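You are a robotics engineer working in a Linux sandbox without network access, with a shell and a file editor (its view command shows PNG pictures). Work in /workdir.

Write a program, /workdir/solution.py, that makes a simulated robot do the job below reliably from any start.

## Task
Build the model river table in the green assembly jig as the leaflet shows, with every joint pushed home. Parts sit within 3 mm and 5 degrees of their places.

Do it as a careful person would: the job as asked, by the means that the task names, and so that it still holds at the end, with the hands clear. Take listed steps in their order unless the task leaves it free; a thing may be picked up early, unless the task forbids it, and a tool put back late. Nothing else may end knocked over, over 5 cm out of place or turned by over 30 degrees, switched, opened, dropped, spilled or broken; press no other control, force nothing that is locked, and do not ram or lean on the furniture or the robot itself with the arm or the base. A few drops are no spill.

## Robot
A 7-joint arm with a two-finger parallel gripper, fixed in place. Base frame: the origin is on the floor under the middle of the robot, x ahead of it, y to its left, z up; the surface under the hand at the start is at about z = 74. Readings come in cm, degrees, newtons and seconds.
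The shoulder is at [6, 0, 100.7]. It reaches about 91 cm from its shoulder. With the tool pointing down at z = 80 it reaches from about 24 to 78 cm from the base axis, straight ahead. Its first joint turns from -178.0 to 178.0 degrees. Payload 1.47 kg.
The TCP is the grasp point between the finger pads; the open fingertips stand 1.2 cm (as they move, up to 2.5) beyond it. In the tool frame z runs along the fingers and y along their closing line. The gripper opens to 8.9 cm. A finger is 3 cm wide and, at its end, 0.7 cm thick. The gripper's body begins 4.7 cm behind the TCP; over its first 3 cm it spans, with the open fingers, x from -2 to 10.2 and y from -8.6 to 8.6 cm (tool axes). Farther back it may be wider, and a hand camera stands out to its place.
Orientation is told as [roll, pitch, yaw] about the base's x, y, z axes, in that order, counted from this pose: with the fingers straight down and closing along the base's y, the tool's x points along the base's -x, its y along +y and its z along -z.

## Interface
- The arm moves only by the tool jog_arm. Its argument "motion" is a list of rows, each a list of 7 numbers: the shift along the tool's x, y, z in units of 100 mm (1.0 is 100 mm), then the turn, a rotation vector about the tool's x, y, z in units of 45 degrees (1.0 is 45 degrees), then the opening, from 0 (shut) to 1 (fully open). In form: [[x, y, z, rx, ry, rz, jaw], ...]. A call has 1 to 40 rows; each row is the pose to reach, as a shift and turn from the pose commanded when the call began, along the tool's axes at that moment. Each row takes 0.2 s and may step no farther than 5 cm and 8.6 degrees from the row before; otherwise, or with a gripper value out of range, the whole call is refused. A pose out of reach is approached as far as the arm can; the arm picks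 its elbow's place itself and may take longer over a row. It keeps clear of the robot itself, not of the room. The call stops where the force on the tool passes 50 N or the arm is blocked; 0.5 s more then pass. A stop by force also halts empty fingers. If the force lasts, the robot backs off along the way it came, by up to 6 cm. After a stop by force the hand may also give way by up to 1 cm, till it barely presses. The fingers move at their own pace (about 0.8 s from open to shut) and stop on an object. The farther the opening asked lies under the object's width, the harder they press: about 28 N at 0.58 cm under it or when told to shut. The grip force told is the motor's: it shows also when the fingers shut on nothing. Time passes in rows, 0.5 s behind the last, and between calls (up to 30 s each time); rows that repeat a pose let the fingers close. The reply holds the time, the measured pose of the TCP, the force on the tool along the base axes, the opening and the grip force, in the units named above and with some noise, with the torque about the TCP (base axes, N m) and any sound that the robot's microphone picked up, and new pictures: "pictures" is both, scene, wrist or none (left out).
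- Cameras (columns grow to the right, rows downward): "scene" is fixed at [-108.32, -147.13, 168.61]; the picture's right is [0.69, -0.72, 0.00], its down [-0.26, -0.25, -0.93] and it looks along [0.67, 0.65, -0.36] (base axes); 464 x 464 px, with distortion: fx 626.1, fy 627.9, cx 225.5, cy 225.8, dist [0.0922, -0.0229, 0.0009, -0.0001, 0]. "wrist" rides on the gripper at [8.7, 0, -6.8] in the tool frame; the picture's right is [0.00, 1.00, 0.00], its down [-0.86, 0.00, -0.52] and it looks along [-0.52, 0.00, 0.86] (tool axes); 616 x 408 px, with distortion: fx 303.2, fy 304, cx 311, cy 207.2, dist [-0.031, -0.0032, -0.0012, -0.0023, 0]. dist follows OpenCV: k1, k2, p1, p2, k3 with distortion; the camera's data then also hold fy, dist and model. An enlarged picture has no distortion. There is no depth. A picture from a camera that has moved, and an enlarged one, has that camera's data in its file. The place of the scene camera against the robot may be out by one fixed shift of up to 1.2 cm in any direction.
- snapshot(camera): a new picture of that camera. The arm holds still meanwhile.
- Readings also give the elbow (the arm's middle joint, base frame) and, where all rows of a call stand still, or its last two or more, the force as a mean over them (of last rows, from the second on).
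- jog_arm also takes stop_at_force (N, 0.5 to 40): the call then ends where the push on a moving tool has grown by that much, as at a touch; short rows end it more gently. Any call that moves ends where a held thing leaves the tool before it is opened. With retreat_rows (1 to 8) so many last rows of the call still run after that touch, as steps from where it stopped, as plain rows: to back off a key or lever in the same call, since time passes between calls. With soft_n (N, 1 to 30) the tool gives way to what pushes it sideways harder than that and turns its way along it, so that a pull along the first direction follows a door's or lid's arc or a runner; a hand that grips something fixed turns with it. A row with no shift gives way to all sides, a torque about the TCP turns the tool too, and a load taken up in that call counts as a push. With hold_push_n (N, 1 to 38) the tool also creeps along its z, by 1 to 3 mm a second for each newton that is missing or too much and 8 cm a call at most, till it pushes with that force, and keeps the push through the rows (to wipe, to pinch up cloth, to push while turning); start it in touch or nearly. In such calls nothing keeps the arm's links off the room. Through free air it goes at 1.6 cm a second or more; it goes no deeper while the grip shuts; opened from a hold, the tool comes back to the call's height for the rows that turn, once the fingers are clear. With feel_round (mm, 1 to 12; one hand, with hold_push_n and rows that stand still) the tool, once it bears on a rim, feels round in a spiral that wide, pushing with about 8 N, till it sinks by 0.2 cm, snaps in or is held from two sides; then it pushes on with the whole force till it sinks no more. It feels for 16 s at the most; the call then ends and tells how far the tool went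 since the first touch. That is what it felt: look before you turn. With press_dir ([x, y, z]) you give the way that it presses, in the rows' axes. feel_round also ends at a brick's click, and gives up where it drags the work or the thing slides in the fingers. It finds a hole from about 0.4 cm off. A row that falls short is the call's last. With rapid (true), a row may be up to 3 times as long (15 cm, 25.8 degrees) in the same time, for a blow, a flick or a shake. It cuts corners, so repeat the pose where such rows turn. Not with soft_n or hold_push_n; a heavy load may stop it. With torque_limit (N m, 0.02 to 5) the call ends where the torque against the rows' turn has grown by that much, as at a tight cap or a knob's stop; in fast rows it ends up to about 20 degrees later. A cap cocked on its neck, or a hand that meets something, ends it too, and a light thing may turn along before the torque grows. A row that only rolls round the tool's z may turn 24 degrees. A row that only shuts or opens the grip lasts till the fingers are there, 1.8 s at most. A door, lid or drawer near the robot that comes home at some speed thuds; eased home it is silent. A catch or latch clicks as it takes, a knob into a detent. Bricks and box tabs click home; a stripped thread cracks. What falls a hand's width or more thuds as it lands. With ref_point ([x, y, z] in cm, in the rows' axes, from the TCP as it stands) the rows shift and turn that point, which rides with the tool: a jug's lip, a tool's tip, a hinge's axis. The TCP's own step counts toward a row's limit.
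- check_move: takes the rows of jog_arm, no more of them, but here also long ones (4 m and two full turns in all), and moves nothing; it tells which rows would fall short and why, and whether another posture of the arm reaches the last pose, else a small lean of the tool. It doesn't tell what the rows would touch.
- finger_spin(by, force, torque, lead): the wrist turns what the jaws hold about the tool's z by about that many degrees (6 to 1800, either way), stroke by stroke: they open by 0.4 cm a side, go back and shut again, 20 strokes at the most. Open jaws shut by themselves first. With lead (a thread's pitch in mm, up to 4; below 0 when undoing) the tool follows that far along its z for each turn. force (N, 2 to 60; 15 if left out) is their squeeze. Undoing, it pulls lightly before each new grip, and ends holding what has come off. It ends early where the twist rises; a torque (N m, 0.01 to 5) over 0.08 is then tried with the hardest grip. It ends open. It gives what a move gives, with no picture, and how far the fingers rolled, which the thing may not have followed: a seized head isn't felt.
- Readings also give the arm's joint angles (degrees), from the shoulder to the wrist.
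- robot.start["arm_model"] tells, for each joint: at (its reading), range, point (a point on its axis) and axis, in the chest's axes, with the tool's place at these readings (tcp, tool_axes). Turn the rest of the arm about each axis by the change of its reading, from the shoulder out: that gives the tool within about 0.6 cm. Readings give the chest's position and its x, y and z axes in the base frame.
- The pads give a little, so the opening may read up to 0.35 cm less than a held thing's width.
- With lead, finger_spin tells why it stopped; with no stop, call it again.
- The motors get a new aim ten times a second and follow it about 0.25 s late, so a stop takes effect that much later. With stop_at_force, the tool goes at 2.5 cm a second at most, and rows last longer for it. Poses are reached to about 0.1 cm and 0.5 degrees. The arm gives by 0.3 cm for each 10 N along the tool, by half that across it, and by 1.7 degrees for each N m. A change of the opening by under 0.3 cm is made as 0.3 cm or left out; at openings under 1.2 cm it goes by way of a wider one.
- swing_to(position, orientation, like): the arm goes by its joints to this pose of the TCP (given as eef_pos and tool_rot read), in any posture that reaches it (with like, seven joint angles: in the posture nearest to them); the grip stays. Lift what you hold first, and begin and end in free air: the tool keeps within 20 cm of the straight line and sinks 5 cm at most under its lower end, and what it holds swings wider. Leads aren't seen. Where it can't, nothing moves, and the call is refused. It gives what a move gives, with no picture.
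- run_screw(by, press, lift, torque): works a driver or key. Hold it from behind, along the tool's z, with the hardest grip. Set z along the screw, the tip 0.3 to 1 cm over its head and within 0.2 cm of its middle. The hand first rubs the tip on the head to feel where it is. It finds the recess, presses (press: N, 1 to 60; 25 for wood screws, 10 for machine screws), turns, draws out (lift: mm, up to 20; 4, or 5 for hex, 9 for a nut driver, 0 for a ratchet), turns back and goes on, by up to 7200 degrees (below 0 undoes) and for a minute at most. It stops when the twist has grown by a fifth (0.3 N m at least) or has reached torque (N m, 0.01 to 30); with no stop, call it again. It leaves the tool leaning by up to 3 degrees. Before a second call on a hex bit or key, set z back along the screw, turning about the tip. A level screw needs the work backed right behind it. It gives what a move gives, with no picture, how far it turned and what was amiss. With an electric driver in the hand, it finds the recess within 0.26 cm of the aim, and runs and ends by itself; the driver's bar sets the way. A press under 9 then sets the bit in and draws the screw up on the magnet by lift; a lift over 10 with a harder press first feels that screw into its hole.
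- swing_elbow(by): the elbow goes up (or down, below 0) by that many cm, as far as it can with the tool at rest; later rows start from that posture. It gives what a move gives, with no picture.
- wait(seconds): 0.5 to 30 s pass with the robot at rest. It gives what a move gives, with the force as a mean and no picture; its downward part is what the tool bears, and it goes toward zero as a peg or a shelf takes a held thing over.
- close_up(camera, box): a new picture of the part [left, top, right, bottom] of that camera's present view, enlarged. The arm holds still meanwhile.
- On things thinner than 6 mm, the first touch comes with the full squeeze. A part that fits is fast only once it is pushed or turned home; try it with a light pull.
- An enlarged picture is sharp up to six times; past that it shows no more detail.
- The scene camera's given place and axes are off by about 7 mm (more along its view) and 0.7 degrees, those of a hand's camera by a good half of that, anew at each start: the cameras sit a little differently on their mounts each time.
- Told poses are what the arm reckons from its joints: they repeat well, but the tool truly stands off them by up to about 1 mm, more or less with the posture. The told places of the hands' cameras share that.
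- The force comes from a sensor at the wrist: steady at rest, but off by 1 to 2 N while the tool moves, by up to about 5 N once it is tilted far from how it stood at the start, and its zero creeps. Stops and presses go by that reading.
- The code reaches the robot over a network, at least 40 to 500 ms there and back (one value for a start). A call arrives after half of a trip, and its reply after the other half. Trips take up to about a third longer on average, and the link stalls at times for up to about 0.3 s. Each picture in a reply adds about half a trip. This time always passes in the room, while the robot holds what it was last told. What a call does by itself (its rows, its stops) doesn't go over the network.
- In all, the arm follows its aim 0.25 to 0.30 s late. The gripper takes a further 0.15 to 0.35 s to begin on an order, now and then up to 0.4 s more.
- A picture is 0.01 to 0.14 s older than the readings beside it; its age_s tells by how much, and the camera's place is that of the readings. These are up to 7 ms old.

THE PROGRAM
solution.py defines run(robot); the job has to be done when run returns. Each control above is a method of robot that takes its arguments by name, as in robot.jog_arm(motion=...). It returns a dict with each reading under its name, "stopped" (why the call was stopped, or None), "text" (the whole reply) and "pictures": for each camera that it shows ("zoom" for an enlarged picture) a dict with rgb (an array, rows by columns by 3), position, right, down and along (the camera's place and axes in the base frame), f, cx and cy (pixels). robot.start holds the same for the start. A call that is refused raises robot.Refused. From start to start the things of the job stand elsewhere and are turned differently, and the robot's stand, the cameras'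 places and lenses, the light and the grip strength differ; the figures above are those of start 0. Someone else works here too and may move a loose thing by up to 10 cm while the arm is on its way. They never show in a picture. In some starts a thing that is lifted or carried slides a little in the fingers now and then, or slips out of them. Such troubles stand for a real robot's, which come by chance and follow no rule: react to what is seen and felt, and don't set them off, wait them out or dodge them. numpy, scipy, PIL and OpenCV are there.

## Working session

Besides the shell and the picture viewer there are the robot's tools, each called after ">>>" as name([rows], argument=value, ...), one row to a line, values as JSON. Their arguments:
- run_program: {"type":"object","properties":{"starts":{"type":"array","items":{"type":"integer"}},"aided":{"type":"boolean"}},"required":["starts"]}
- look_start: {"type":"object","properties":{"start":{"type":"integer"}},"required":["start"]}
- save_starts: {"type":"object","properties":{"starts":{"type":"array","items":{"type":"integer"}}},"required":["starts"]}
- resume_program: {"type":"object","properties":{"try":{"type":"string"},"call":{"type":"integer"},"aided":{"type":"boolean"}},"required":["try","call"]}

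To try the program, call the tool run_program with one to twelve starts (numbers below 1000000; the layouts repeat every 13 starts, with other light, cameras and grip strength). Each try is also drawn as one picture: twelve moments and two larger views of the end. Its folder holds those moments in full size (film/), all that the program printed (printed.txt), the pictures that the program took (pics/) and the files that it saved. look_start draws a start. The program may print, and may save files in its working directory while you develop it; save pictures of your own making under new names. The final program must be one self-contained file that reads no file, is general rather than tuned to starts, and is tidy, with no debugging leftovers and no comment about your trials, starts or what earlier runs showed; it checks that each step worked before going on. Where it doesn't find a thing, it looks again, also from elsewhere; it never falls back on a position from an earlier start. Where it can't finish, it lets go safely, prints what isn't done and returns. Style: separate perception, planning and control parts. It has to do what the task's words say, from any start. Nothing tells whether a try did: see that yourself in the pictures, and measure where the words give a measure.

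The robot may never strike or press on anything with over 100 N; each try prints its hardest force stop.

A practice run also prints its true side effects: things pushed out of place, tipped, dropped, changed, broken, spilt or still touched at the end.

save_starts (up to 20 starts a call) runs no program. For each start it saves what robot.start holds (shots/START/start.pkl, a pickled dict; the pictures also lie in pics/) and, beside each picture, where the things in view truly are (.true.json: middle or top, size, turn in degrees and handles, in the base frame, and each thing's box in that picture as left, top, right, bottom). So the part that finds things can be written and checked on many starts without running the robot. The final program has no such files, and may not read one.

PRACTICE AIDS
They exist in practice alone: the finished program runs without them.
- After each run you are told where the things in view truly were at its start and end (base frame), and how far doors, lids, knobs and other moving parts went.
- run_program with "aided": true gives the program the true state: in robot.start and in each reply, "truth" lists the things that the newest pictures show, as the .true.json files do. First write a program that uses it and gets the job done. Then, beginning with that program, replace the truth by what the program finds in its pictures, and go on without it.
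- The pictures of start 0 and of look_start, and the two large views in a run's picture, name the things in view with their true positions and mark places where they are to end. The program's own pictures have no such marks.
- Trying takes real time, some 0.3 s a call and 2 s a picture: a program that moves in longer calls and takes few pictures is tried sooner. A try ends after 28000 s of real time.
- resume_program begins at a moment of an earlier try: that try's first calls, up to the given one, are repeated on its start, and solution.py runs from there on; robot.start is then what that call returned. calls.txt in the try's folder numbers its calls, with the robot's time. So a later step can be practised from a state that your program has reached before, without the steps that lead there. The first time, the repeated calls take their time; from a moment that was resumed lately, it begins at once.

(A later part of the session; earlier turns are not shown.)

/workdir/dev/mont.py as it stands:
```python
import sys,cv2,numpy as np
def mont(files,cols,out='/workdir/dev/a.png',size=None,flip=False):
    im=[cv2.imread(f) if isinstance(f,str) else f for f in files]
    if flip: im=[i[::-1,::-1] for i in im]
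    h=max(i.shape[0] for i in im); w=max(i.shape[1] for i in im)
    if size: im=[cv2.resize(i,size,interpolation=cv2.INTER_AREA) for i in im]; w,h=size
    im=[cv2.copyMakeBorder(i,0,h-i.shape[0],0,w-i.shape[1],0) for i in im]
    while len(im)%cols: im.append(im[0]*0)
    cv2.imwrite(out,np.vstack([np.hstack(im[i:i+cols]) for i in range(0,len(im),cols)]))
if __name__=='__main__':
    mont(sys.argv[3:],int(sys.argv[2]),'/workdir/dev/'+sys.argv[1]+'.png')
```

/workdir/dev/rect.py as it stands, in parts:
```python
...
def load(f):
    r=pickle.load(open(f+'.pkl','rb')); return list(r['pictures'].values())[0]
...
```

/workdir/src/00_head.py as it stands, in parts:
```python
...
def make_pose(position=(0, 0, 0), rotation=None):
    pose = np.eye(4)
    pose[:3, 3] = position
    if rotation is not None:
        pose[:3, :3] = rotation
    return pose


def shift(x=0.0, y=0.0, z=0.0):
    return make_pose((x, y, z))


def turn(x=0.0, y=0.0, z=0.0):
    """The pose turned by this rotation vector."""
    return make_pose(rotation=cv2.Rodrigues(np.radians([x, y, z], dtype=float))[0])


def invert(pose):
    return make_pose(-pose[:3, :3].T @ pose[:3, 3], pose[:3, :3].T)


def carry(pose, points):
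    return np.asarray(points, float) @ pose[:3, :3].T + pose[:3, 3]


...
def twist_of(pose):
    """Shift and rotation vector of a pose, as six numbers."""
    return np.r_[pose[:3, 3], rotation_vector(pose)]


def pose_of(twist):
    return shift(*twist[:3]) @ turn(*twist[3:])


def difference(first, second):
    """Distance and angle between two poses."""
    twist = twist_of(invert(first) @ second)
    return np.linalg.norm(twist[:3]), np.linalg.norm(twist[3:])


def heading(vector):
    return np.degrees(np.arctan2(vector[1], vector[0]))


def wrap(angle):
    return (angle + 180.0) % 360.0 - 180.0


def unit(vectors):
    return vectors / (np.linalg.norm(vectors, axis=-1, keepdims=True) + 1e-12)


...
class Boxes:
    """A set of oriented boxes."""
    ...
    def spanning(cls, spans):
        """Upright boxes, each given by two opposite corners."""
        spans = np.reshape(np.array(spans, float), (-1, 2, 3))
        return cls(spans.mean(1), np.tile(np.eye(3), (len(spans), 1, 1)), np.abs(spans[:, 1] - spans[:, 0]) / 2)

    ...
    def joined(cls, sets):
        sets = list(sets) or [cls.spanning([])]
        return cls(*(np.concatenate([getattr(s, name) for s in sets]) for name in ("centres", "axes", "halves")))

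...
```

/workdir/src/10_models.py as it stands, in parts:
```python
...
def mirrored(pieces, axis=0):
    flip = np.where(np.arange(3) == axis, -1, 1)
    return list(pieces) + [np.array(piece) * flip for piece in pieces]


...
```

View /workdir/start0/pics/000_scene.png

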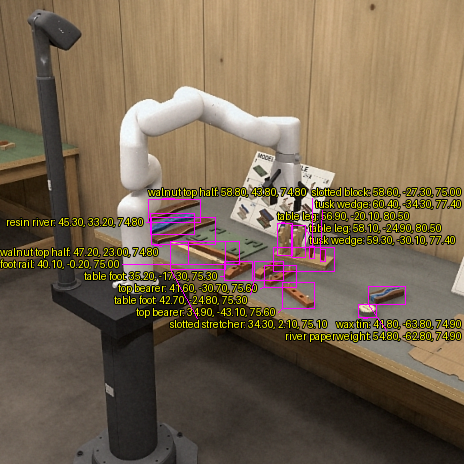

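View /workdir/start0/pics/000_wrist.png

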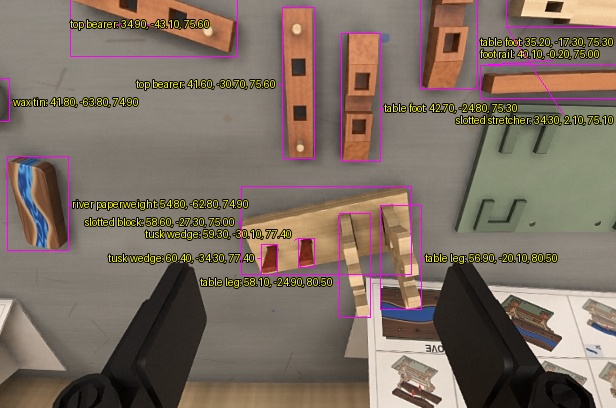

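```bash
cd /workdir; cat solution.py | tail -50; ls runs/*/ | head -150; ls shots/0 shots/0/pics; python3 -c "
import json
d=json.load(open('shots/11/pics/'+sorted(__import__('os').listdir('shots/11/pics'))[-1]))
print(d)
"
```

```text
    w=r["pictures"]["wrist"]; R=np.c_[w["right"],w["down"],w["along"]]; u,s,vt=np.linalg.svd(R)
    return np.array(r["eef_pos"]),u@vt@MR.T
class Kin:
    def __init__(s,start):
        m=start['arm_model']; C=np.array(start['chest axes']).T; c=np.array(start['chest position'])
        s.at=np.radians(m['at']); s.lim=np.radians(m['range'])
        s.pt=np.array(m['point'])@C.T+c; s.ax=np.array(m['axis'])@C.T; s.ax/=np.linalg.norm(s.ax,axis=1)[:,None]
        s.p0=C@m['tcp']+c; s.R0=C@np.array(m['tool_axes']).T
    def fk(s,q):
        R=np.eye(3); t=np.zeros(3); P=[];A=[]
        for i in range(7):
            P.append(R@s.pt[i]+t); A.append(R@s.ax[i])
            Ri=cv2.Rodrigues(s.ax[i]*(q[i]-s.at[i]))[0]
            t=t+R@(s.pt[i]-Ri@s.pt[i]); R=R@Ri
        return R@s.p0+t,R@s.R0,np.array(P),np.array(A)
    def ik(s,p,R):
        az=np.arctan2(p[1],p[0]-6); yaw=np.arctan2(-R[1,0],-R[0,0])
        q=np.array([az,0.2,0,1.7,0,1.3,(az-yaw+2*np.pi)%(2*np.pi)-np.pi])
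        for it in range(60):
            pp,RR,P,A=s.fk(q)
            e=np.r_[(p-pp)/30,cv2.Rodrigues(R@RR.T)[0].ravel()]
            if np.linalg.norm(e)<1e-4: break
            J=np.r_[np.cross(A,pp-P).T/30,A.T]; J[:,2]=0
            d=J.T@np.linalg.solve(J@J.T+1e-4*np.eye(6),e)
            q+=d*min(1,0.3/np.abs(d).max())
        q[6]=(q[6]+np.pi)%(2*np.pi)-np.pi
        return np.degrees(q),np.linalg.norm(e)
def swing(a,k,p,R):
    q,e=k.ik(np.array(p,float),R)
    t=a.last['time_s']
    try: r=a.upd(a.r.swing_to(position=[float(x) for x in p],orientation=[float(x) for x in R2rpy(R)],like=[float(x) for x in q]))
    except a.r.Refused as ex:
        print('refused',ex,q.round(),e); return None
    a.p,a.R=np.array(p,float),R
    print('swing',np.round(p,2),R2rpy(R).round(1),q.round(),round(e,4),'->',r['eef_pos'],r['tool_rot'],r['joint angles'],r['stopped'],round(r['time_s']-t,1))
    return r
def run(robot):
    a=A(robot); k=Kin(robot.start)
    R=rpy2R([0,0,180]); p=np.array([50,-6,90.]); swing(a,k,p,R)
    def rep(tag,r):
        pm,Rm=meas(r); print(tag,(pm-p).round(2),Rot.from_matrix(Rm@R.T).as_rotvec(degrees=True).round(3),r['joint angles'])
    for ax,st,n in ((0,.002,10),(1,.002,10),(2,.002,6),(5,.15/45,8),(3,.15/45,8)):
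        for i in range(n):
            row=[0]*6+[1]; row[ax]=st
            rep(f'{ax} {i+1}',robot.jog_arm(motion=[row],pictures='wrist'))
        row=[0]*6+[1]; row[ax]=-st*n
        rep('back',robot.jog_arm(motion=[row],pictures='wrist'))
    for i in range(6):
        r=robot.swing_to(position=list(p+[0.02*i,0,0]),orientation=[0,0,180+.1*i],like=a.last['joint angles'])
        rep(f'sw{i}',robot.jog_arm(motion=[[0]*6+[1]],pictures='wrist'))
runs/002_start1/:
pics

runs/003_start11/:
calls.txt
film
film.png
leaf.pkl
leaf_wrist.png
leafz.pkl
leafz_zoom.png
pics
printed.txt
solution.py

runs/004_start11/:
calls.txt
film
film.png
l1.pkl
l1_zoom.png
l2.pkl
l2_zoom.png
leaf.pkl
leaf_wrist.png
p0.png
p1.png
p2.png
p3.png
p4.png
p5.png
p6.png
p7.png
pics
printed.txt
solution.py

runs/005_start11/:
calls.txt
film
film.png
j0.pkl
j0_0.pkl
j0_0_zoom.png
j0_1.pkl
j0_1_zoom.png
j0_2.pkl
j0_2_zoom.png
j0_3.pkl
j0_3_zoom.png
j0_wrist.png
j1.pkl
j1_0.pkl
j1_0_zoom.png
j1_1.pkl
j1_1_zoom.png
j1_2.pkl
j1_2_zoom.png
j1_3.pkl
j1_3_zoom.png
j1_wrist.png
j2.pkl
j2_0.pkl
j2_0_zoom.png
j2_1.pkl
j2_1_zoom.png
j2_2.pkl
j2_2_zoom.png
j2_3.pkl
j2_3_zoom.png
j2_wrist.png
j3.pkl
j3_0.pkl
j3_0_zoom.png
j3_1.pkl
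j3_1_zoom.png
j3_2.pkl
j3_2_zoom.png
j3_3.pkl
j3_3_zoom.png
j3_wrist.png
j4.pkl
j4_0.pkl
j4_0_zoom.png
j4_1.pkl
j4_1_zoom.png
j4_2.pkl
j4_2_zoom.png
j4_3.pkl
j4_3_zoom.png
j4_wrist.png
j5.pkl
j5_0.pkl
j5_0_zoom.png
j5_1.pkl
j5_1_zoom.png
j5_2.pkl
j5_2_zoom.png
j5_3.pkl
j5_3_zoom.png
j5_wrist.png
j6.pkl
j6_0.pkl
j6_0_zoom.png
j6_1.pkl
j6_1_zoom.png
j6_2.pkl
j6_2_zoom.png
j6_3.pkl
j6_3_zoom.png
j6_wrist.png
l1.pkl
l1_zoom.png
l2.pkl
l2_zoom.png
leaf.pkl
leaf_wrist.png
pics
printed.txt
solution.py

runs/006_start11/:
calls.txt
film
film.png
j0.pkl
j0_0.pkl
j0_0_zoom.png
j0_1.pkl
j0_1_zoom.png
j0_2.pkl
j0_2_zoom.png
j0_3.pkl
j0_3_zoom.png
j0_wrist.png
j1.pkl
j10.pkl
j10_0.pkl
j10_0_zoom.png
j10_1.pkl
j10_1_zoom.png
j10_2.pkl
j10_2_zoom.png
j10_3.pkl
j10_3_zoom.png
j10_wrist.png
j11.pkl
j11_0.pkl
j11_0_zoom.png
j11_1.pkl
shots/0:
pics
start.pkl

shots/0/pics:
000_scene.json
000_scene.png
000_scene.true.json
000_wrist.json
000_wrist.png
000_wrist.true.json
{'time_s': 0.0, 'things': [{'name': 'table foot', 'centre': [36.2, -40.1, 75.3], 'size': [2.6, 12.0, 2.6], 'yaw': 88.0, 'tilt': 0, 'foot_top_z': [74.0, 76.6], 'box': [10, -7, 90, 98]}, {'name': 'table leg', 'centre': [57.3, -19.8, 80.5], 'size': [1.2, 9.4, 11.4], 'yaw': -90.0, 'tilt': 0, 'foot_top_z': [74.8, 86.1], 'box': [242, 197, 271, 292]}, {'name': 'tusk wedge', 'centre': [57.3, -30.1, 77.4], 'size': [1.7, 0.7, 5.2], 'yaw': -90.0, 'tilt': 0, 'foot_top_z': [74.8, 80.0], 'box': [167, 213, 192, 236]}, {'name': 'top bearer', 'centre': [42.6, -23.8, 75.6], 'size': [2.6, 13.6, 3.2], 'yaw': 124.0, 'tilt': 0, 'foot_top_z': [74.0, 77.2], 'box': [162, 31, 267, 156]}, {'name': 'walnut top half', 'centre': [48.3, 25.2, 74.8], 'size': [30.0, 6.3, 1.6], 'yaw': 0.0, 'tilt': 0, 'foot_top_z': [74.0, 75.6], 'box': [548, 85, 625, 251]}, {'name':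 'table foot', 'centre': [28.5, -23.2, 75.3], 'size': [2.6, 12.0, 2.6], 'yaw': 173.0, 'tilt': 0, 'foot_top_z': [74.0, 76.6]}, {'name': 'table leg', 'centre': [57.3, -24.8, 80.5], 'size': [1.2, 9.4, 11.4], 'yaw': -90.0, 'tilt': 0, 'foot_top_z': [74.8, 86.1], 'box': [192, 197, 235, 291]}, {'name': 'tusk wedge', 'centre': [57.3, -34.5, 77.4], 'size': [1.7, 0.7, 5.2], 'yaw': -90.0, 'tilt': 0, 'foot_top_z': [74.8, 80.0], 'box': [131, 213, 158, 235]}, {'name': 'top bearer', 'centre': [49.4, -45.1, 75.6], 'size': [2.6, 13.6, 3.2], 'yaw': -135.0, 'tilt': 0, 'foot_top_z': [74.0, 77.2], 'box': [22, 107, 95, 198]}, {'name': 'walnut top half', 'centre': [48.3, 43.2, 74.8], 'size': [30.0, 6.3, 1.6], 'yaw': 0.0, 'tilt': 0, 'foot_top_z': [74.0, 75.6]}, {'name': 'foot rail', 'centre': [36.3, 3.0, 75.0], 'size': [24.0, 1.6, 2.0], 'yaw': -67.0, 'tilt': 0, 'foot_top_z': [74.0, 76.1], 'box': [361, -10, 600, 96]}, {'name': 'slotted stretcher', 'centre': [27.1, 13.6, 75.1], 'size': [27.0, 2.4, 2.2], 'yaw': 96.0, 'tilt': 0, 'foot_top_z': [74.0, 76.2]}, {'name': 'resin river', 'centre': [48.3, 34.7, 74.8], 'size': [30.0, 5.5, 1.6], 'yaw': 0.0, 'tilt': 0, 'foot_top_z': [74.0, 75.6], 'box': [608, 222, 625, 250]}, {'name': 'slotted block', 'centre': [57.3, -27.3, 75.0], 'size': [20.0, 8.0, 2.0], 'yaw': -90.0, 'tilt': 0, 'foot_top_z': [74.0, 76.0], 'box': [123, 181, 286, 241]}, {'name': 'leaflet', 'centre': [76.7, 3.2, 87.3], 'size': [42.0, 19.3, 26.5], 'yaw': -90.0, 'tilt': 0, 'foot_top_z': [74.0, 100.5], 'box': [276, 261, 611, 424]}]}
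```

```bash
cd /workdir; cat > dev/lay.py <<'EOF'
import json,cv2,numpy as np,sys
sys.path.insert(0,'/workdir/dev')
from mont import mont
ims=[]
S=2.6
def px(p): return (int((95-p[1])*S),int((115-p[0])*S))
for s in range(13):
    th={}
    for c in ('scene','wrist'):
        for t in json.load(open(f'/workdir/shots/{s}/pics/000_{c}.true.json'))['things']: th[(t['name'],tuple(t['centre']))]=t
    im=np.full((int(130*S),int(185*S),3),255,np.uint8)
    cv2.circle(im,px((6,0)),int(72.5*S),(200,200,200),1);cv2.circle(im,px((6,0)),int(24*S),(200,200,200),1)
    for t in th.values():
        a=np.radians(t['yaw']); R=np.array([[np.cos(a),-np.sin(a)],[np.sin(a),np.cos(a)]])
        c=[R@(np.array(t['size'][:2])*k/2)+t['centre'][:2] for k in ((1,1),(1,-1),(-1,-1),(-1,1))]
        col={'table foot':(0,0,255),'top bearer':(0,150,255),'resin river':(255,0,0),'walnut top half':(0,60,100),'foot rail':(200,0,200),'slotted stretcher':(0,160,0)}.get(t['name'],(100,100,100))
        cv2.polylines(im,[np.array([px(p) for p in c])],True,col,1,cv2.LINE_AA)
    cv2.putText(im,str(s),(5,20),0,.7,(0,0,0),2)
    ims.append(im)
    if s in(0,3): print({t['name'] for t in th.values()})
mont(ims,4)
EOF
python3 dev/lay.py; python3 - <<'EOF'
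import pickle
d=pickle.load(open('/workdir/shots/3/start.pkl','rb'))
print({k:(v if k not in('pictures','truth') else '...') for k,v in d.items()})
for s in range(13):
    d=pickle.load(open(f'/workdir/shots/{s}/start.pkl','rb'))
    print(s,d['eef_pos'],d['tool_rot'],d['joint angles'],d['chest position'],d['pictures']['scene']['position'],d['pictures']['wrist']['f'])
EOF
```

```text
{'table leg', 'foot rail', 'river paperweight', 'slotted block', 'table foot', 'tusk wedge', 'wax tin', 'resin river', 'walnut top half', 'slotted stretcher', 'top bearer'}
{'table leg', 'foot rail', 'table foot', 'tusk wedge', 'resin river', 'walnut top half', 'slotted stretcher', 'top bearer'}
{'stopped': None, 'text': 'time_s: 0.0\neef_pos: [27.13, 45.2, 108.35]\ntool_rot: [0.0, 0.1, -0.2]\ncontact_force: [0.0, 0.0, 0.0]\nwrist_torque: [0.0, 0.0, 0.0]\nfinger_gap: 8.88\ngripper_force: 0.0\njoint angles: [64.7, 4.1, 0.2, 92.9, 0.1, 83.0, -114.9]\nelbow: [9.11, 6.6, 129.52]\nchest position: [-0.01, -0.0, 100.71]\nchest axes: [[1.0, 0.0, 0.0], [0.0, 1.0, 0.0], [0.0, 0.0, 1.0]]', 'time_s': 0.0, 'eef_pos': [27.13, 45.2, 108.35], 'tool_rot': [0.0, 0.1, -0.2], 'contact_force': [0.0, 0.0, 0.0], 'wrist_torque': [0.0, 0.0, 0.0], 'finger_gap': 8.88, 'gripper_force': 0.0, 'joint angles': [64.7, 4.1, 0.2, 92.9, 0.1, 83.0, -114.9], 'elbow': [9.11, 6.6, 129.52], 'chest position': [-0.01, -0.0, 100.71], 'chest axes': [[1.0, 0.0, 0.0], [0.0, 1.0, 0.0], [0.0, 0.0, 1.0]], 'pictures': '...', 'arm_model': {'at': [64.7, 4.13, 0.19, 92.91, 0.11, 82.98, -114.91], 'range': [[-175.0, 175.0], [-116.0, 118.0], [-175.0, 175.0], [-3.0, 181.0], [-175.0, 175.0], [-95.0, 178.0], [-175.0, 175.0]], 'point': [[6.0, 0.0, 0.0], [6.0, 0.0, 0.0], [6.9, 1.91, 29.22], [9.12, 6.65, 28.85], [23.95, 38.29, 32.34], [23.95, 38.29, 32.34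], [27.16, 45.17, 22.64]], 'axis': [[0.0, 0.0, 1.0], [-0.9041, 0.4274, 0.0], [0.0307, 0.065, 0.9974], [-0.9055, 0.4244, 0.0002], [0.4211, 0.8987, -0.1225], [-0.9054, 0.4246, 0.0021], [-0.002, 0.0006, -1.0]], 'slides': [False, False, False, False, False, False, False], 'tcp': [27.13, 45.18, 7.66], 'tool_axes': [[-1.0, 0.0036, 0.002], [0.0036, 1.0, 0.0006], [-0.002, 0.0006, -1.0]]}}
0 [44.72, -29.16, 99.4] [0.0, 0.0, 0.0] [-64.7, 2.2, 28.1, 110.2, -1.1, 67.8, 143.8] [0.01, -0.02, 100.7] [-108.32 -147.13  168.61] 303.2
1 [36.51, -28.43, 108.57] [0.0, 0.0, 0.0] [-34.3, -12.0, -7.6, 110.1, -1.6, 81.8, 138.5] [-0.01, 0.01, 100.7] [ 10.8  -92.33 107.72] 303.2
2 [46.07, -4.54, 98.53] [-0.1, 0.0, 0.0] [-93.0, -50.2, 65.6, 124.4, 44.7, 84.2, 136.0] [0.02, 0.01, 100.69] [ 66.96 -94.12 114.39] 303.2
3 [27.13, 45.2, 108.35] [0.0, 0.1, -0.2] [64.7, 4.1, 0.2, 92.9, 0.1, 83.0, -114.9] [-0.01, -0.0, 100.71] [ 42.76 -70.44 113.48] 303.2
4 [36.75, 34.11, 104.32] [0.0, 0.0, 0.0] [47.3, -3.9, 0.7, 108.8, 0.1, 75.1, -132.1] [0.0, -0.0, 100.7] [-48.35  44.09 111.27] 303.2
5 [24.31, 40.14, 103.65] [0.0, 0.0, 0.0] [65.2, -7.3, 0.3, 113.5, 0.0, 73.8, -114.6] [0.0, 0.0, 100.7] [ 99.46 -76.72 125.93] 303.2
6 [30.19, 27.3, 99.27] [-0.1, 0.1, 0.1] [47.6, -21.1, 0.8, 133.7, 0.3, 67.6, -131.9] [-0.0, -0.0, 100.71] [ 77.81 -75.22 136.2 ] 303.2
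7 [41.61, -20.26, 103.73] [0.1, -0.1, 0.0] [-41.8, -13.7, 10.8, 119.4, 2.7, 74.1, 148.0] [0.0, 0.03, 100.7] [ 14.82 -96.83 108.08] 303.2
8 [36.67, 13.82, 108.76] [0.0, 0.0, 0.0] [66.1, -33.2, -30.1, 122.4, -15.9, 87.2, -139.0] [-0.03, -0.01, 100.7] [ 61.43 -55.16 107.76] 303.2
9 [40.16, 5.8, 108.32] [0.0, -0.1, 0.1] [82.5, -47.0, -46.8, 120.0, -32.4, 95.2, -136.9] [-0.01, 0.0, 100.71] [ -4.23 -79.49 106.28] 303.2
10 [43.08, 14.29, 103.32] [0.0, 0.0, 0.0] [93.7, -35.1, -56.8, 120.7, -29.2, 81.6, -133.0] [-0.0, 0.0, 100.7] [103.44 -46.56 106.44] 303.2
11 [44.17, -13.82, 102.53] [0.0, 0.0, 0.2] [-104.5, -44.9, 62.5, 119.0, 38.8, 86.7, 126.3] [0.03, 0.02, 100.69] [-10.8  -83.49 107.27] 303.2
12 [38.43, -7.82, 108.57] [0.0, 0.1, -0.1] [-89.3, -51.7, 45.7, 120.9, 34.6, 98.9, 129.2] [0.01, 0.02, 100.7] [   5.76 -120.9   141.83] 303.2
```

View /workdir/dev/a.png

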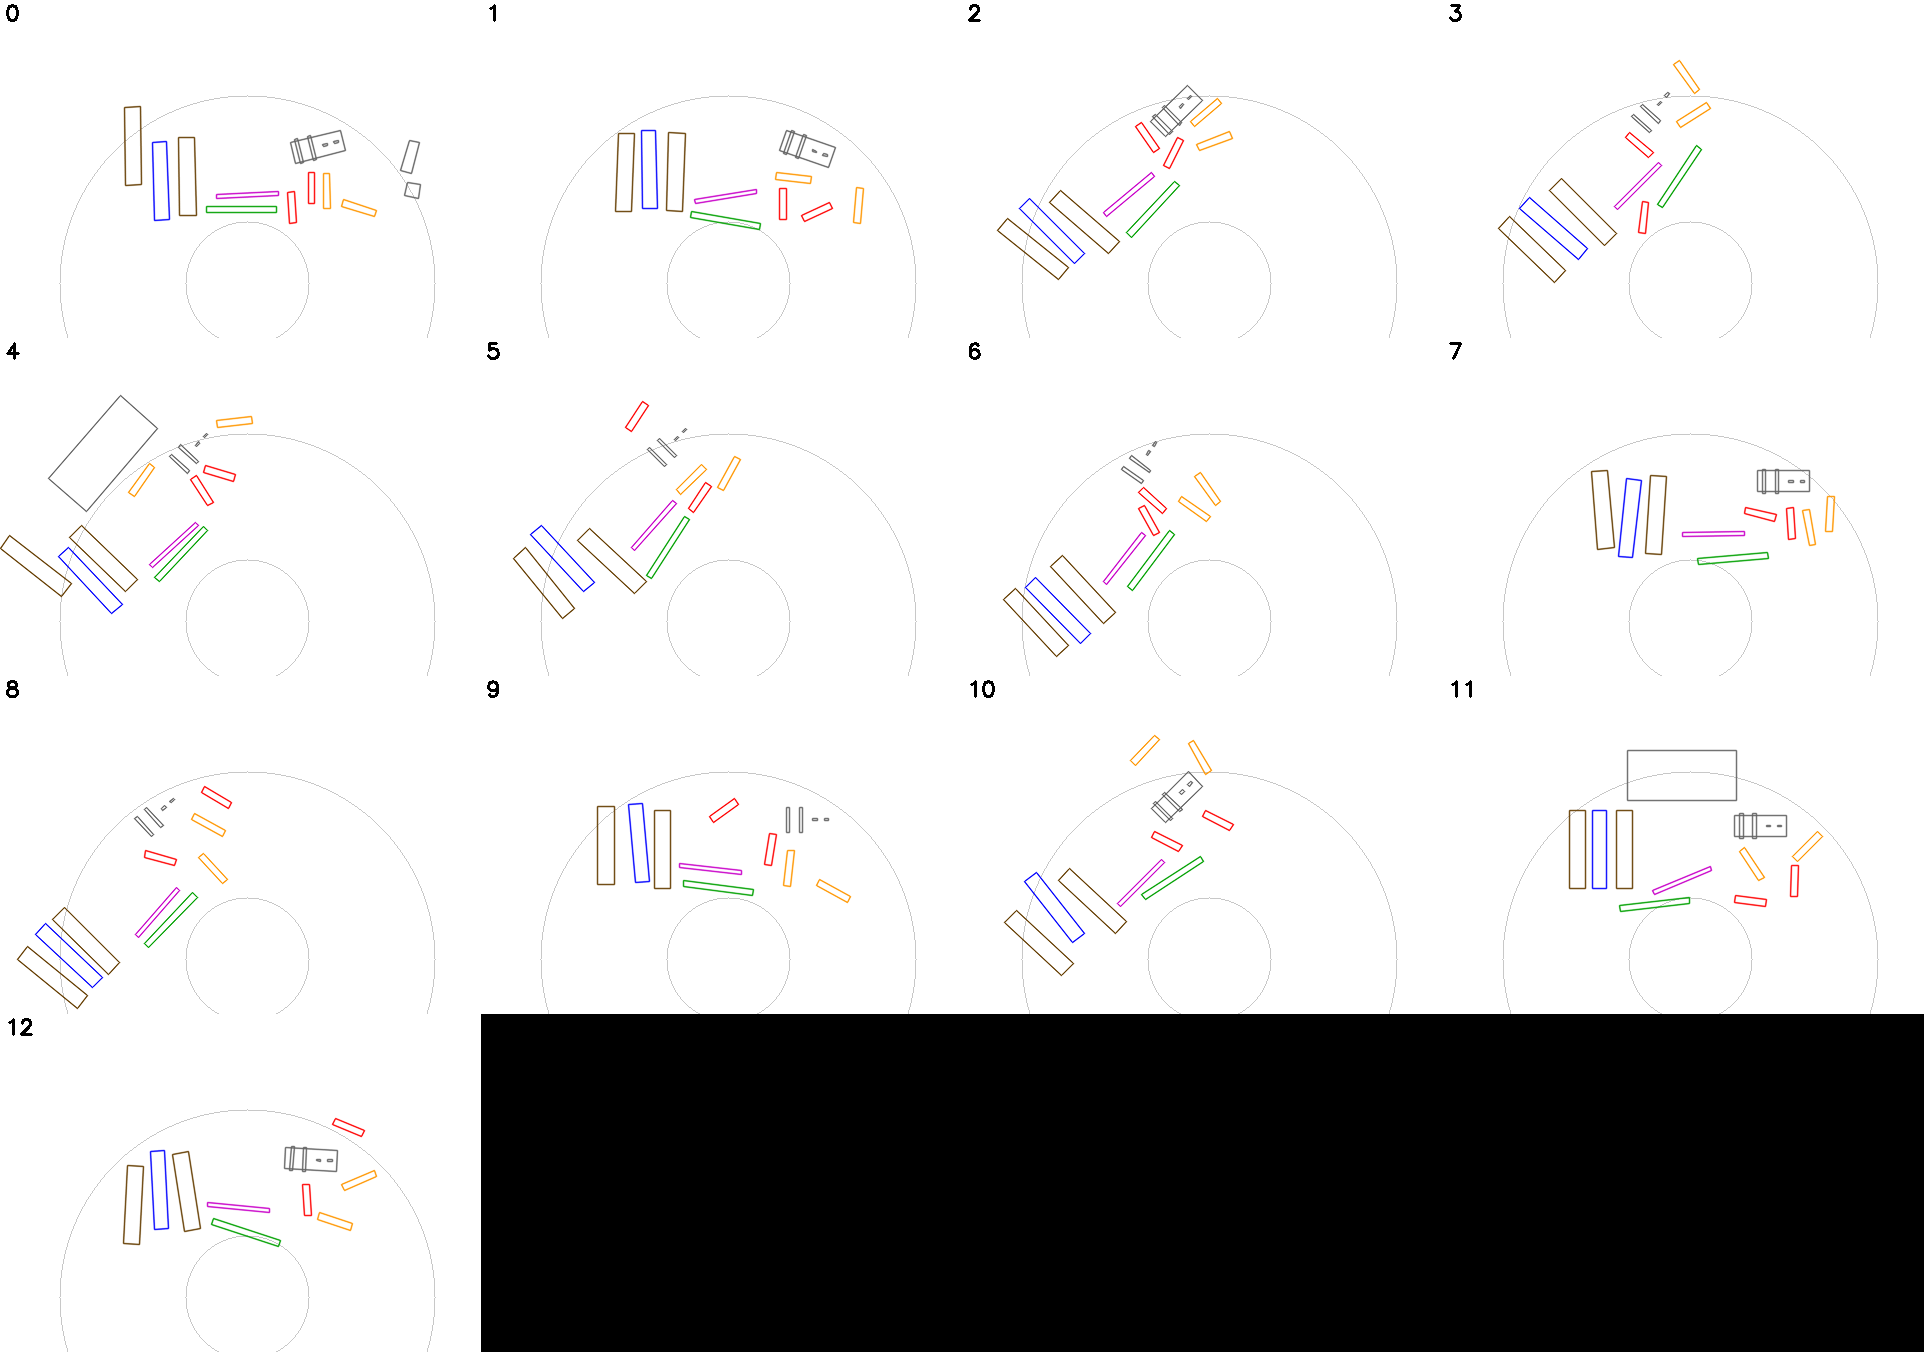

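```bash
cd /workdir; cat >> src/10_models.py <<'EOF'
FULL_GAP = 8.89
FINGERS_DOWN = make_pose(rotation=np.diag([-1.0, 1.0, -1.0]))
CAMERA_MOUNT = make_pose((8.649, 0, -6.762), Rotation.from_euler("xyz", [-31.137, 0, 90], degrees=True).as_matrix())


def fingertip(gap):
    """How far the fingertips stand beyond the TCP at this opening."""
    return np.sqrt(5.5 ** 2 - (gap / 2 - 0.895) ** 2) - 3.004


def finger_boxes(gap):
    pad, tip = gap / 2, fingertip(gap)
    return Boxes.spanning(mirrored([[(-1.55, pad, tip - 2.2), (1.55, pad + 0.7, tip)],
                                    [(-1.55, pad, tip - 3.8), (1.55, pad + 1.2, tip - 2.2)],
                                    [(-1.8, pad, tip - 5), (1.8, pad + 2.2, tip - 3.8)],
                                    [(-2, pad, -9), (2, pad + 4.2, tip - 5)]], 1))


PALM = Boxes.spanning([[(-6, -5.5, -16), (4.2, 5.5, -7)], [(-4.5, -4.5, -30), (4.5, 4.5, -16)]])
CAMERA_BODY = Boxes.spanning([[(2, -2.2, -11), (10.2, 2.2, -4.7)]])


def hand_boxes(gap):
    return Boxes.joined([finger_boxes(gap), PALM, CAMERA_BODY])


EOF
cat > src/40_kinematics.py <<'EOF'
# ======================================================================================
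# Planning
# ======================================================================================

class Kinematics:
    """The arm's joints, with the elbow kept straight above the line to the hand."""

    def __init__(self, start):
        model = start["arm_model"]
        chest = make_pose(start["chest position"], np.transpose(start["chest axes"]))
        self.reference, self.limits = np.array(model["at"]), np.array(model["range"])
        self.points, self.axes = carry(chest, model["point"]), unit(np.array(model["axis"]) @ chest[:3, :3].T)
        self.tool = chest @ make_pose(model["tcp"], np.transpose(model["tool_axes"]))
        self.shoulder = self.points[1]

    def forward(self, joints):
        """The tool's pose, and a point on and the direction of each joint's axis."""
        rotation, offset, points, axes = np.eye(3), np.zeros(3), [], []
        for point, axis, angle in zip(self.points, self.axes, np.radians(joints - self.reference)):
            points.append(rotation @ point + offset)
            axes.append(rotation @ axis)
            rotation = rotation @ cv2.Rodrigues(axis * angle)[0]
            offset = points[-1] - rotation @ point
        return make_pose(offset, rotation) @ self.tool, np.array(points), np.array(axes)

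    def polar(self, pose):
        """Distance from and direction about the shoulder's upright axis."""
        out = pose[:2, 3] - self.shoulder[:2]
        return np.linalg.norm(out), heading(out)

    def posture(self, pose):
        """Joint angles that reach the pose with room to spare at each joint, or None."""
        azimuth = self.polar(pose)[1]
        joints = np.array([azimuth, 10, 0, 100, 0, 70, wrap(azimuth + 90 - heading(-pose[:3, 1]))])
        for _ in range(40):
            reached, points, axes = self.forward(joints)
            error = np.r_[(pose[:3, 3] - reached[:3, 3]) / 30, cv2.Rodrigues(pose[:3, :3] @ reached[:3, :3].T)[0].ravel()]
            if np.linalg.norm(error) < 5e-4:
                joints[6] = wrap(joints[6])
                spare = np.array([5, 5, 5, 5, 5, 5, 15])
                inside = (joints > self.limits[:, 0] + spare) & (joints < self.limits[:, 1] - spare)
                return joints if inside.all() and joints[3] > STRAIGHTEST_ELBOW else None
            jacobian = np.r_[np.cross(axes, reached[:3, 3] - points).T / 30, axes.T]
            jacobian[:, 2] = 0
            step = jacobian.T @ np.linalg.solve(jacobian @ jacobian.T + 1e-4 * np.eye(6), error)
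            joints = joints + np.degrees(step) * min(1, 0.4 / np.abs(step).max())
        return None

    def forearm(self, joints):
        _, points, axes = self.forward(joints)
        elbow, wrist = points[3], points[5]
        along = unit(wrist - elbow)
        side = unit(np.cross(along, np.cross(axes[3], along)))
        return Boxes((elbow + wrist) / 2, np.c_[along, side, np.cross(along, side)],
                     (np.linalg.norm(wrist - elbow) / 2 + 5, 6.5, 6))


STRAIGHTEST_ELBOW = 0


EOF
cat > dev/t4.py <<'EOF'
from lib import *
st=pickle.load(open('/workdir/shots/11/start.pkl','rb'))
k=Kinematics(st)
def T(x,y,z,yaw,pitch=0): return shift(x,y,z)@turn(z=yaw)@turn(y=pitch)@FINGERS_DOWN
for yaw in (30,90,180,270): print(yaw,k.posture(T(50,3,80,yaw)))
for r in (18,20,22,24,26,30,60,66,68,70,71,72,72.5,73,74):
    t=time.time(); print(r,[k.posture(T(6+r,0,z,180)) for z in (77,95)],round(time.time()-t,4))
EOF
python3 dev/t4.py
```

```text
30 [  3.853  10.797   0.    134.617   0.006  34.587 153.881]
90 [  3.848  10.801   0.    134.611   0.006  34.589  93.876]
180 [  3.851  10.811   0.    134.597   0.006  34.592   3.88 ]
270 [  3.859  10.807   0.    134.603   0.006  34.591 -86.112]
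18 [None, array([ -0.086, -66.122,   0.   , 165.055,   0.012,  81.068,  -0.062])] 0.0018
20 [None, array([ -0.08 , -59.959,   0.   , 163.058,   0.012,  76.901,  -0.056])] 0.0018
22 [None, array([ -0.075, -54.088,   0.   , 160.821,   0.012,  73.268,  -0.051])] 0.0018
24 [array([ -0.068, -18.192,   0.   , 175.146,   0.017,  23.047,  -0.047]), array([ -0.071, -48.502,   0.   , 158.364,   0.011,  70.139,  -0.047])] 0.0018
26 [array([ -0.065, -13.689,   0.   , 171.296,   0.016,  22.394,  -0.044]), array([ -0.068, -43.196,   0.   , 155.71 ,   0.011,  67.487,  -0.044])] 0.0017
30 [array([ -0.061,  -6.045,   0.   , 163.59 ,   0.013,  22.456,  -0.037]), array([ -0.063, -33.366,   0.   , 149.887,   0.01 ,  63.479,  -0.038])] 0.0019
60 [array([-0.044, 38.946,  0.   , 95.551,  0.001, 45.504, -0.015]), array([-0.044, 26.116,  0.   , 84.81 ,  0.001, 69.075, -0.016])] 0.0012
66 [array([-0.041, 50.59 ,  0.   , 74.837, -0.   , 54.574, -0.014]), array([-0.04 , 41.18 ,  0.   , 60.908, -0.001, 77.912, -0.015])] 0.0013
68 [array([-0.04 , 55.471,  0.   , 66.007, -0.001, 58.523, -0.014]), array([-0.039, 48.518,  0.   , 48.46 , -0.002, 83.022, -0.015])] 0.0015
70 [array([-0.039, 61.499,  0.   , 55.022, -0.001, 63.479, -0.014]), None] 0.0068
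71 [array([-0.038, 65.485,  0.   , 47.718, -0.001, 66.797, -0.014]), None] 0.0064
72 [array([-0.037, 71.095,  0.   , 37.401, -0.002, 71.502, -0.015]), None] 0.0065
72.5 [array([-0.036, 77.754,  0.   , 25.116, -0.002, 77.126, -0.015]), None] 0.0067
73 [None, None] 0.0117
74 [None, None] 0.0113
```

```bash
cd /workdir; sed -i 's/^STRAIGHTEST_ELBOW = 0/STRAIGHTEST_ELBOW = 36/' src/40_kinematics.py
cat > src/60_arm.py <<'EOF'
# ======================================================================================
# Control
# ======================================================================================

class Arm:
    """Sends moves to the robot and keeps track of the commanded pose, `aim`."""

    def __init__(self, robot):
        self.robot = robot
        self.kinematics = Kinematics(robot.start)
        self.reading = robot.start
        self.aim = self.pose
        self.opening = min(FULL_GAP, self.gap)

    @property
    def pose(self):
        rotation = Rotation.from_euler("xyz", self.reading["tool_rot"], degrees=True).as_matrix()
        return make_pose(self.reading["eef_pos"], rotation) @ FINGERS_DOWN

    @property
    def gap(self):
        return self.reading["finger_gap"]

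    @property
    def force(self):
        return np.array(self.reading["contact_force"])

    def send(self, poses, **options):
        """One call, with a row for each pose. Tells whether it ran to its end."""
        back = invert(self.aim)
        rows = [np.r_[twist_of(back @ pose) / [10, 10, 10, 45, 45, 45], self.opening / FULL_GAP].tolist() for pose in poses]
        self.reading = self.robot.jog_arm(motion=rows, **{"pictures": "none", **options})
        distance, angle = difference(self.pose, poses[-1])
        ended = not self.reading["stopped"] and distance < 1.5 and angle < 4
        self.aim = poses[-1] if ended else self.pose
        return ended

    def follow(self, poses, **options):
        """Goes through the poses, in as many calls as that takes."""
        batch = []
        for pose in poses:
            if len(batch) == 40 or (batch and difference(self.aim, pose)[1] > 150):
                if not self.send(batch, **options):
                    return False
                batch = []
            batch.append(pose)
        return self.send(batch, **options)

    def line(self, goal, step=3.0, **options):
        return self.follow(between(self.aim, goal, step), **options)

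    def rest(self, rows=2, **options):
        return self.send([self.aim] * rows, **options)

    def swing(self, goal):
        """Goes by the joints, which also brings the elbow back over the hand."""
        joints = self.kinematics.posture(goal)
        angles = Rotation.from_matrix((goal @ FINGERS_DOWN)[:3, :3]).as_euler("xyz", degrees=True)
        self.reading = self.robot.swing_to(position=goal[:3, 3].tolist(), orientation=angles.tolist(), like=joints.tolist())
        self.aim = self.pose if self.reading["stopped"] else goal
        return not self.reading["stopped"]


EOF
cat >> src/00_head.py <<'EOF'

EOF
python3 - <<'EOF'
import re
p='/workdir/src/00_head.py'; s=open(p).read()
s=s.replace('''def heading(vector):''','''def between(first, second, step, angle_step=7.5):
    """Evenly spaced poses after the first, up to the second."""
    twist = twist_of(invert(first) @ second)
    count = int(max(1, np.ceil(np.linalg.norm(twist[:3]) / step - 1e-6), np.ceil(np.linalg.norm(twist[3:]) / angle_step)))
    return [first @ pose_of(twist * k / count) for k in range(1, count + 1)]


def heading(vector):''')
open(p,'w').write(s.rstrip('\n')+'\n\n\n')
EOF
cat > dev/x_survey.py <<'EOF'
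import pickle
def run(robot):
    arm=Arm(robot); k=arm.kinematics
    c=np.mean([t['centre'] for t in robot.start['truth'] if t['name'] in('table leg','resin river')][:9],0)
    riv=[t['centre'] for t in robot.start['truth'] if t['name']=='resin river'][0]
    az0=48 if riv[1]>50 else 4
    up=arm.aim.copy(); up[2,3]=113
    arm.line(up)
    out=[]
    for az in az0+np.arange(-72,73,18):
        cam=shift(6,0,124)@turn(z=az)@shift(x=55)@turn(z=-90)@turn(y=15)@FINGERS_DOWN@make_pose(rotation=CAMERA_MOUNT[:3,:3])
        T=cam@invert(CAMERA_MOUNT)
        ok=arm.swing(T); arm.rest(pictures='wrist')
        out.append(arm.reading)
    print(T[:3,3],arm.reading['joint angles'],arm.reading['time_s'])
    pickle.dump(dict(start=robot.start,views=out),open('survey.pkl','wb'))
EOF
cat > dev/build.sh <<'EOF'
#!/bin/bash
cd /workdir; cat src/[0-9]*.py $@ > solution.py; python3 -c "import ast;ast.parse(open('solution.py').read())"; wc -l solution.py
EOF
chmod +x dev/build.sh; dev/build.sh dev/x_survey.py; python3 -c "
exec(open('/workdir/solution.py').read())
cam=shift(6,0,124)@turn(z=0)@shift(x=55)@turn(z=-90)@turn(y=15)@FINGERS_DOWN@make_pose(rotation=CAMERA_MOUNT[:3,:3])
print(cam.round(2)); print((cam@invert(CAMERA_MOUNT)).round(2))
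k=Kinematics(pickle.load(open('/workdir/shots/11/start.pkl','rb'))); print(k.posture(cam@invert(CAMERA_MOUNT)))"
```

```text
656 solution.py
[[  1.     0.     0.    61.  ]
 [  0.    -0.96  -0.28   0.  ]
 [  0.     0.28  -0.96 124.  ]
 [  0.     0.     0.     1.  ]]
[[ -0.     1.    -0.    61.  ]
 [  0.97   0.     0.26  -6.6 ]
 [  0.26  -0.    -0.97 115.23]
 [  0.     0.     0.     1.  ]]
[ -13.82508326   24.12390238    0.           54.85502958   15.02484662
  104.19739147 -100.50281545]
```

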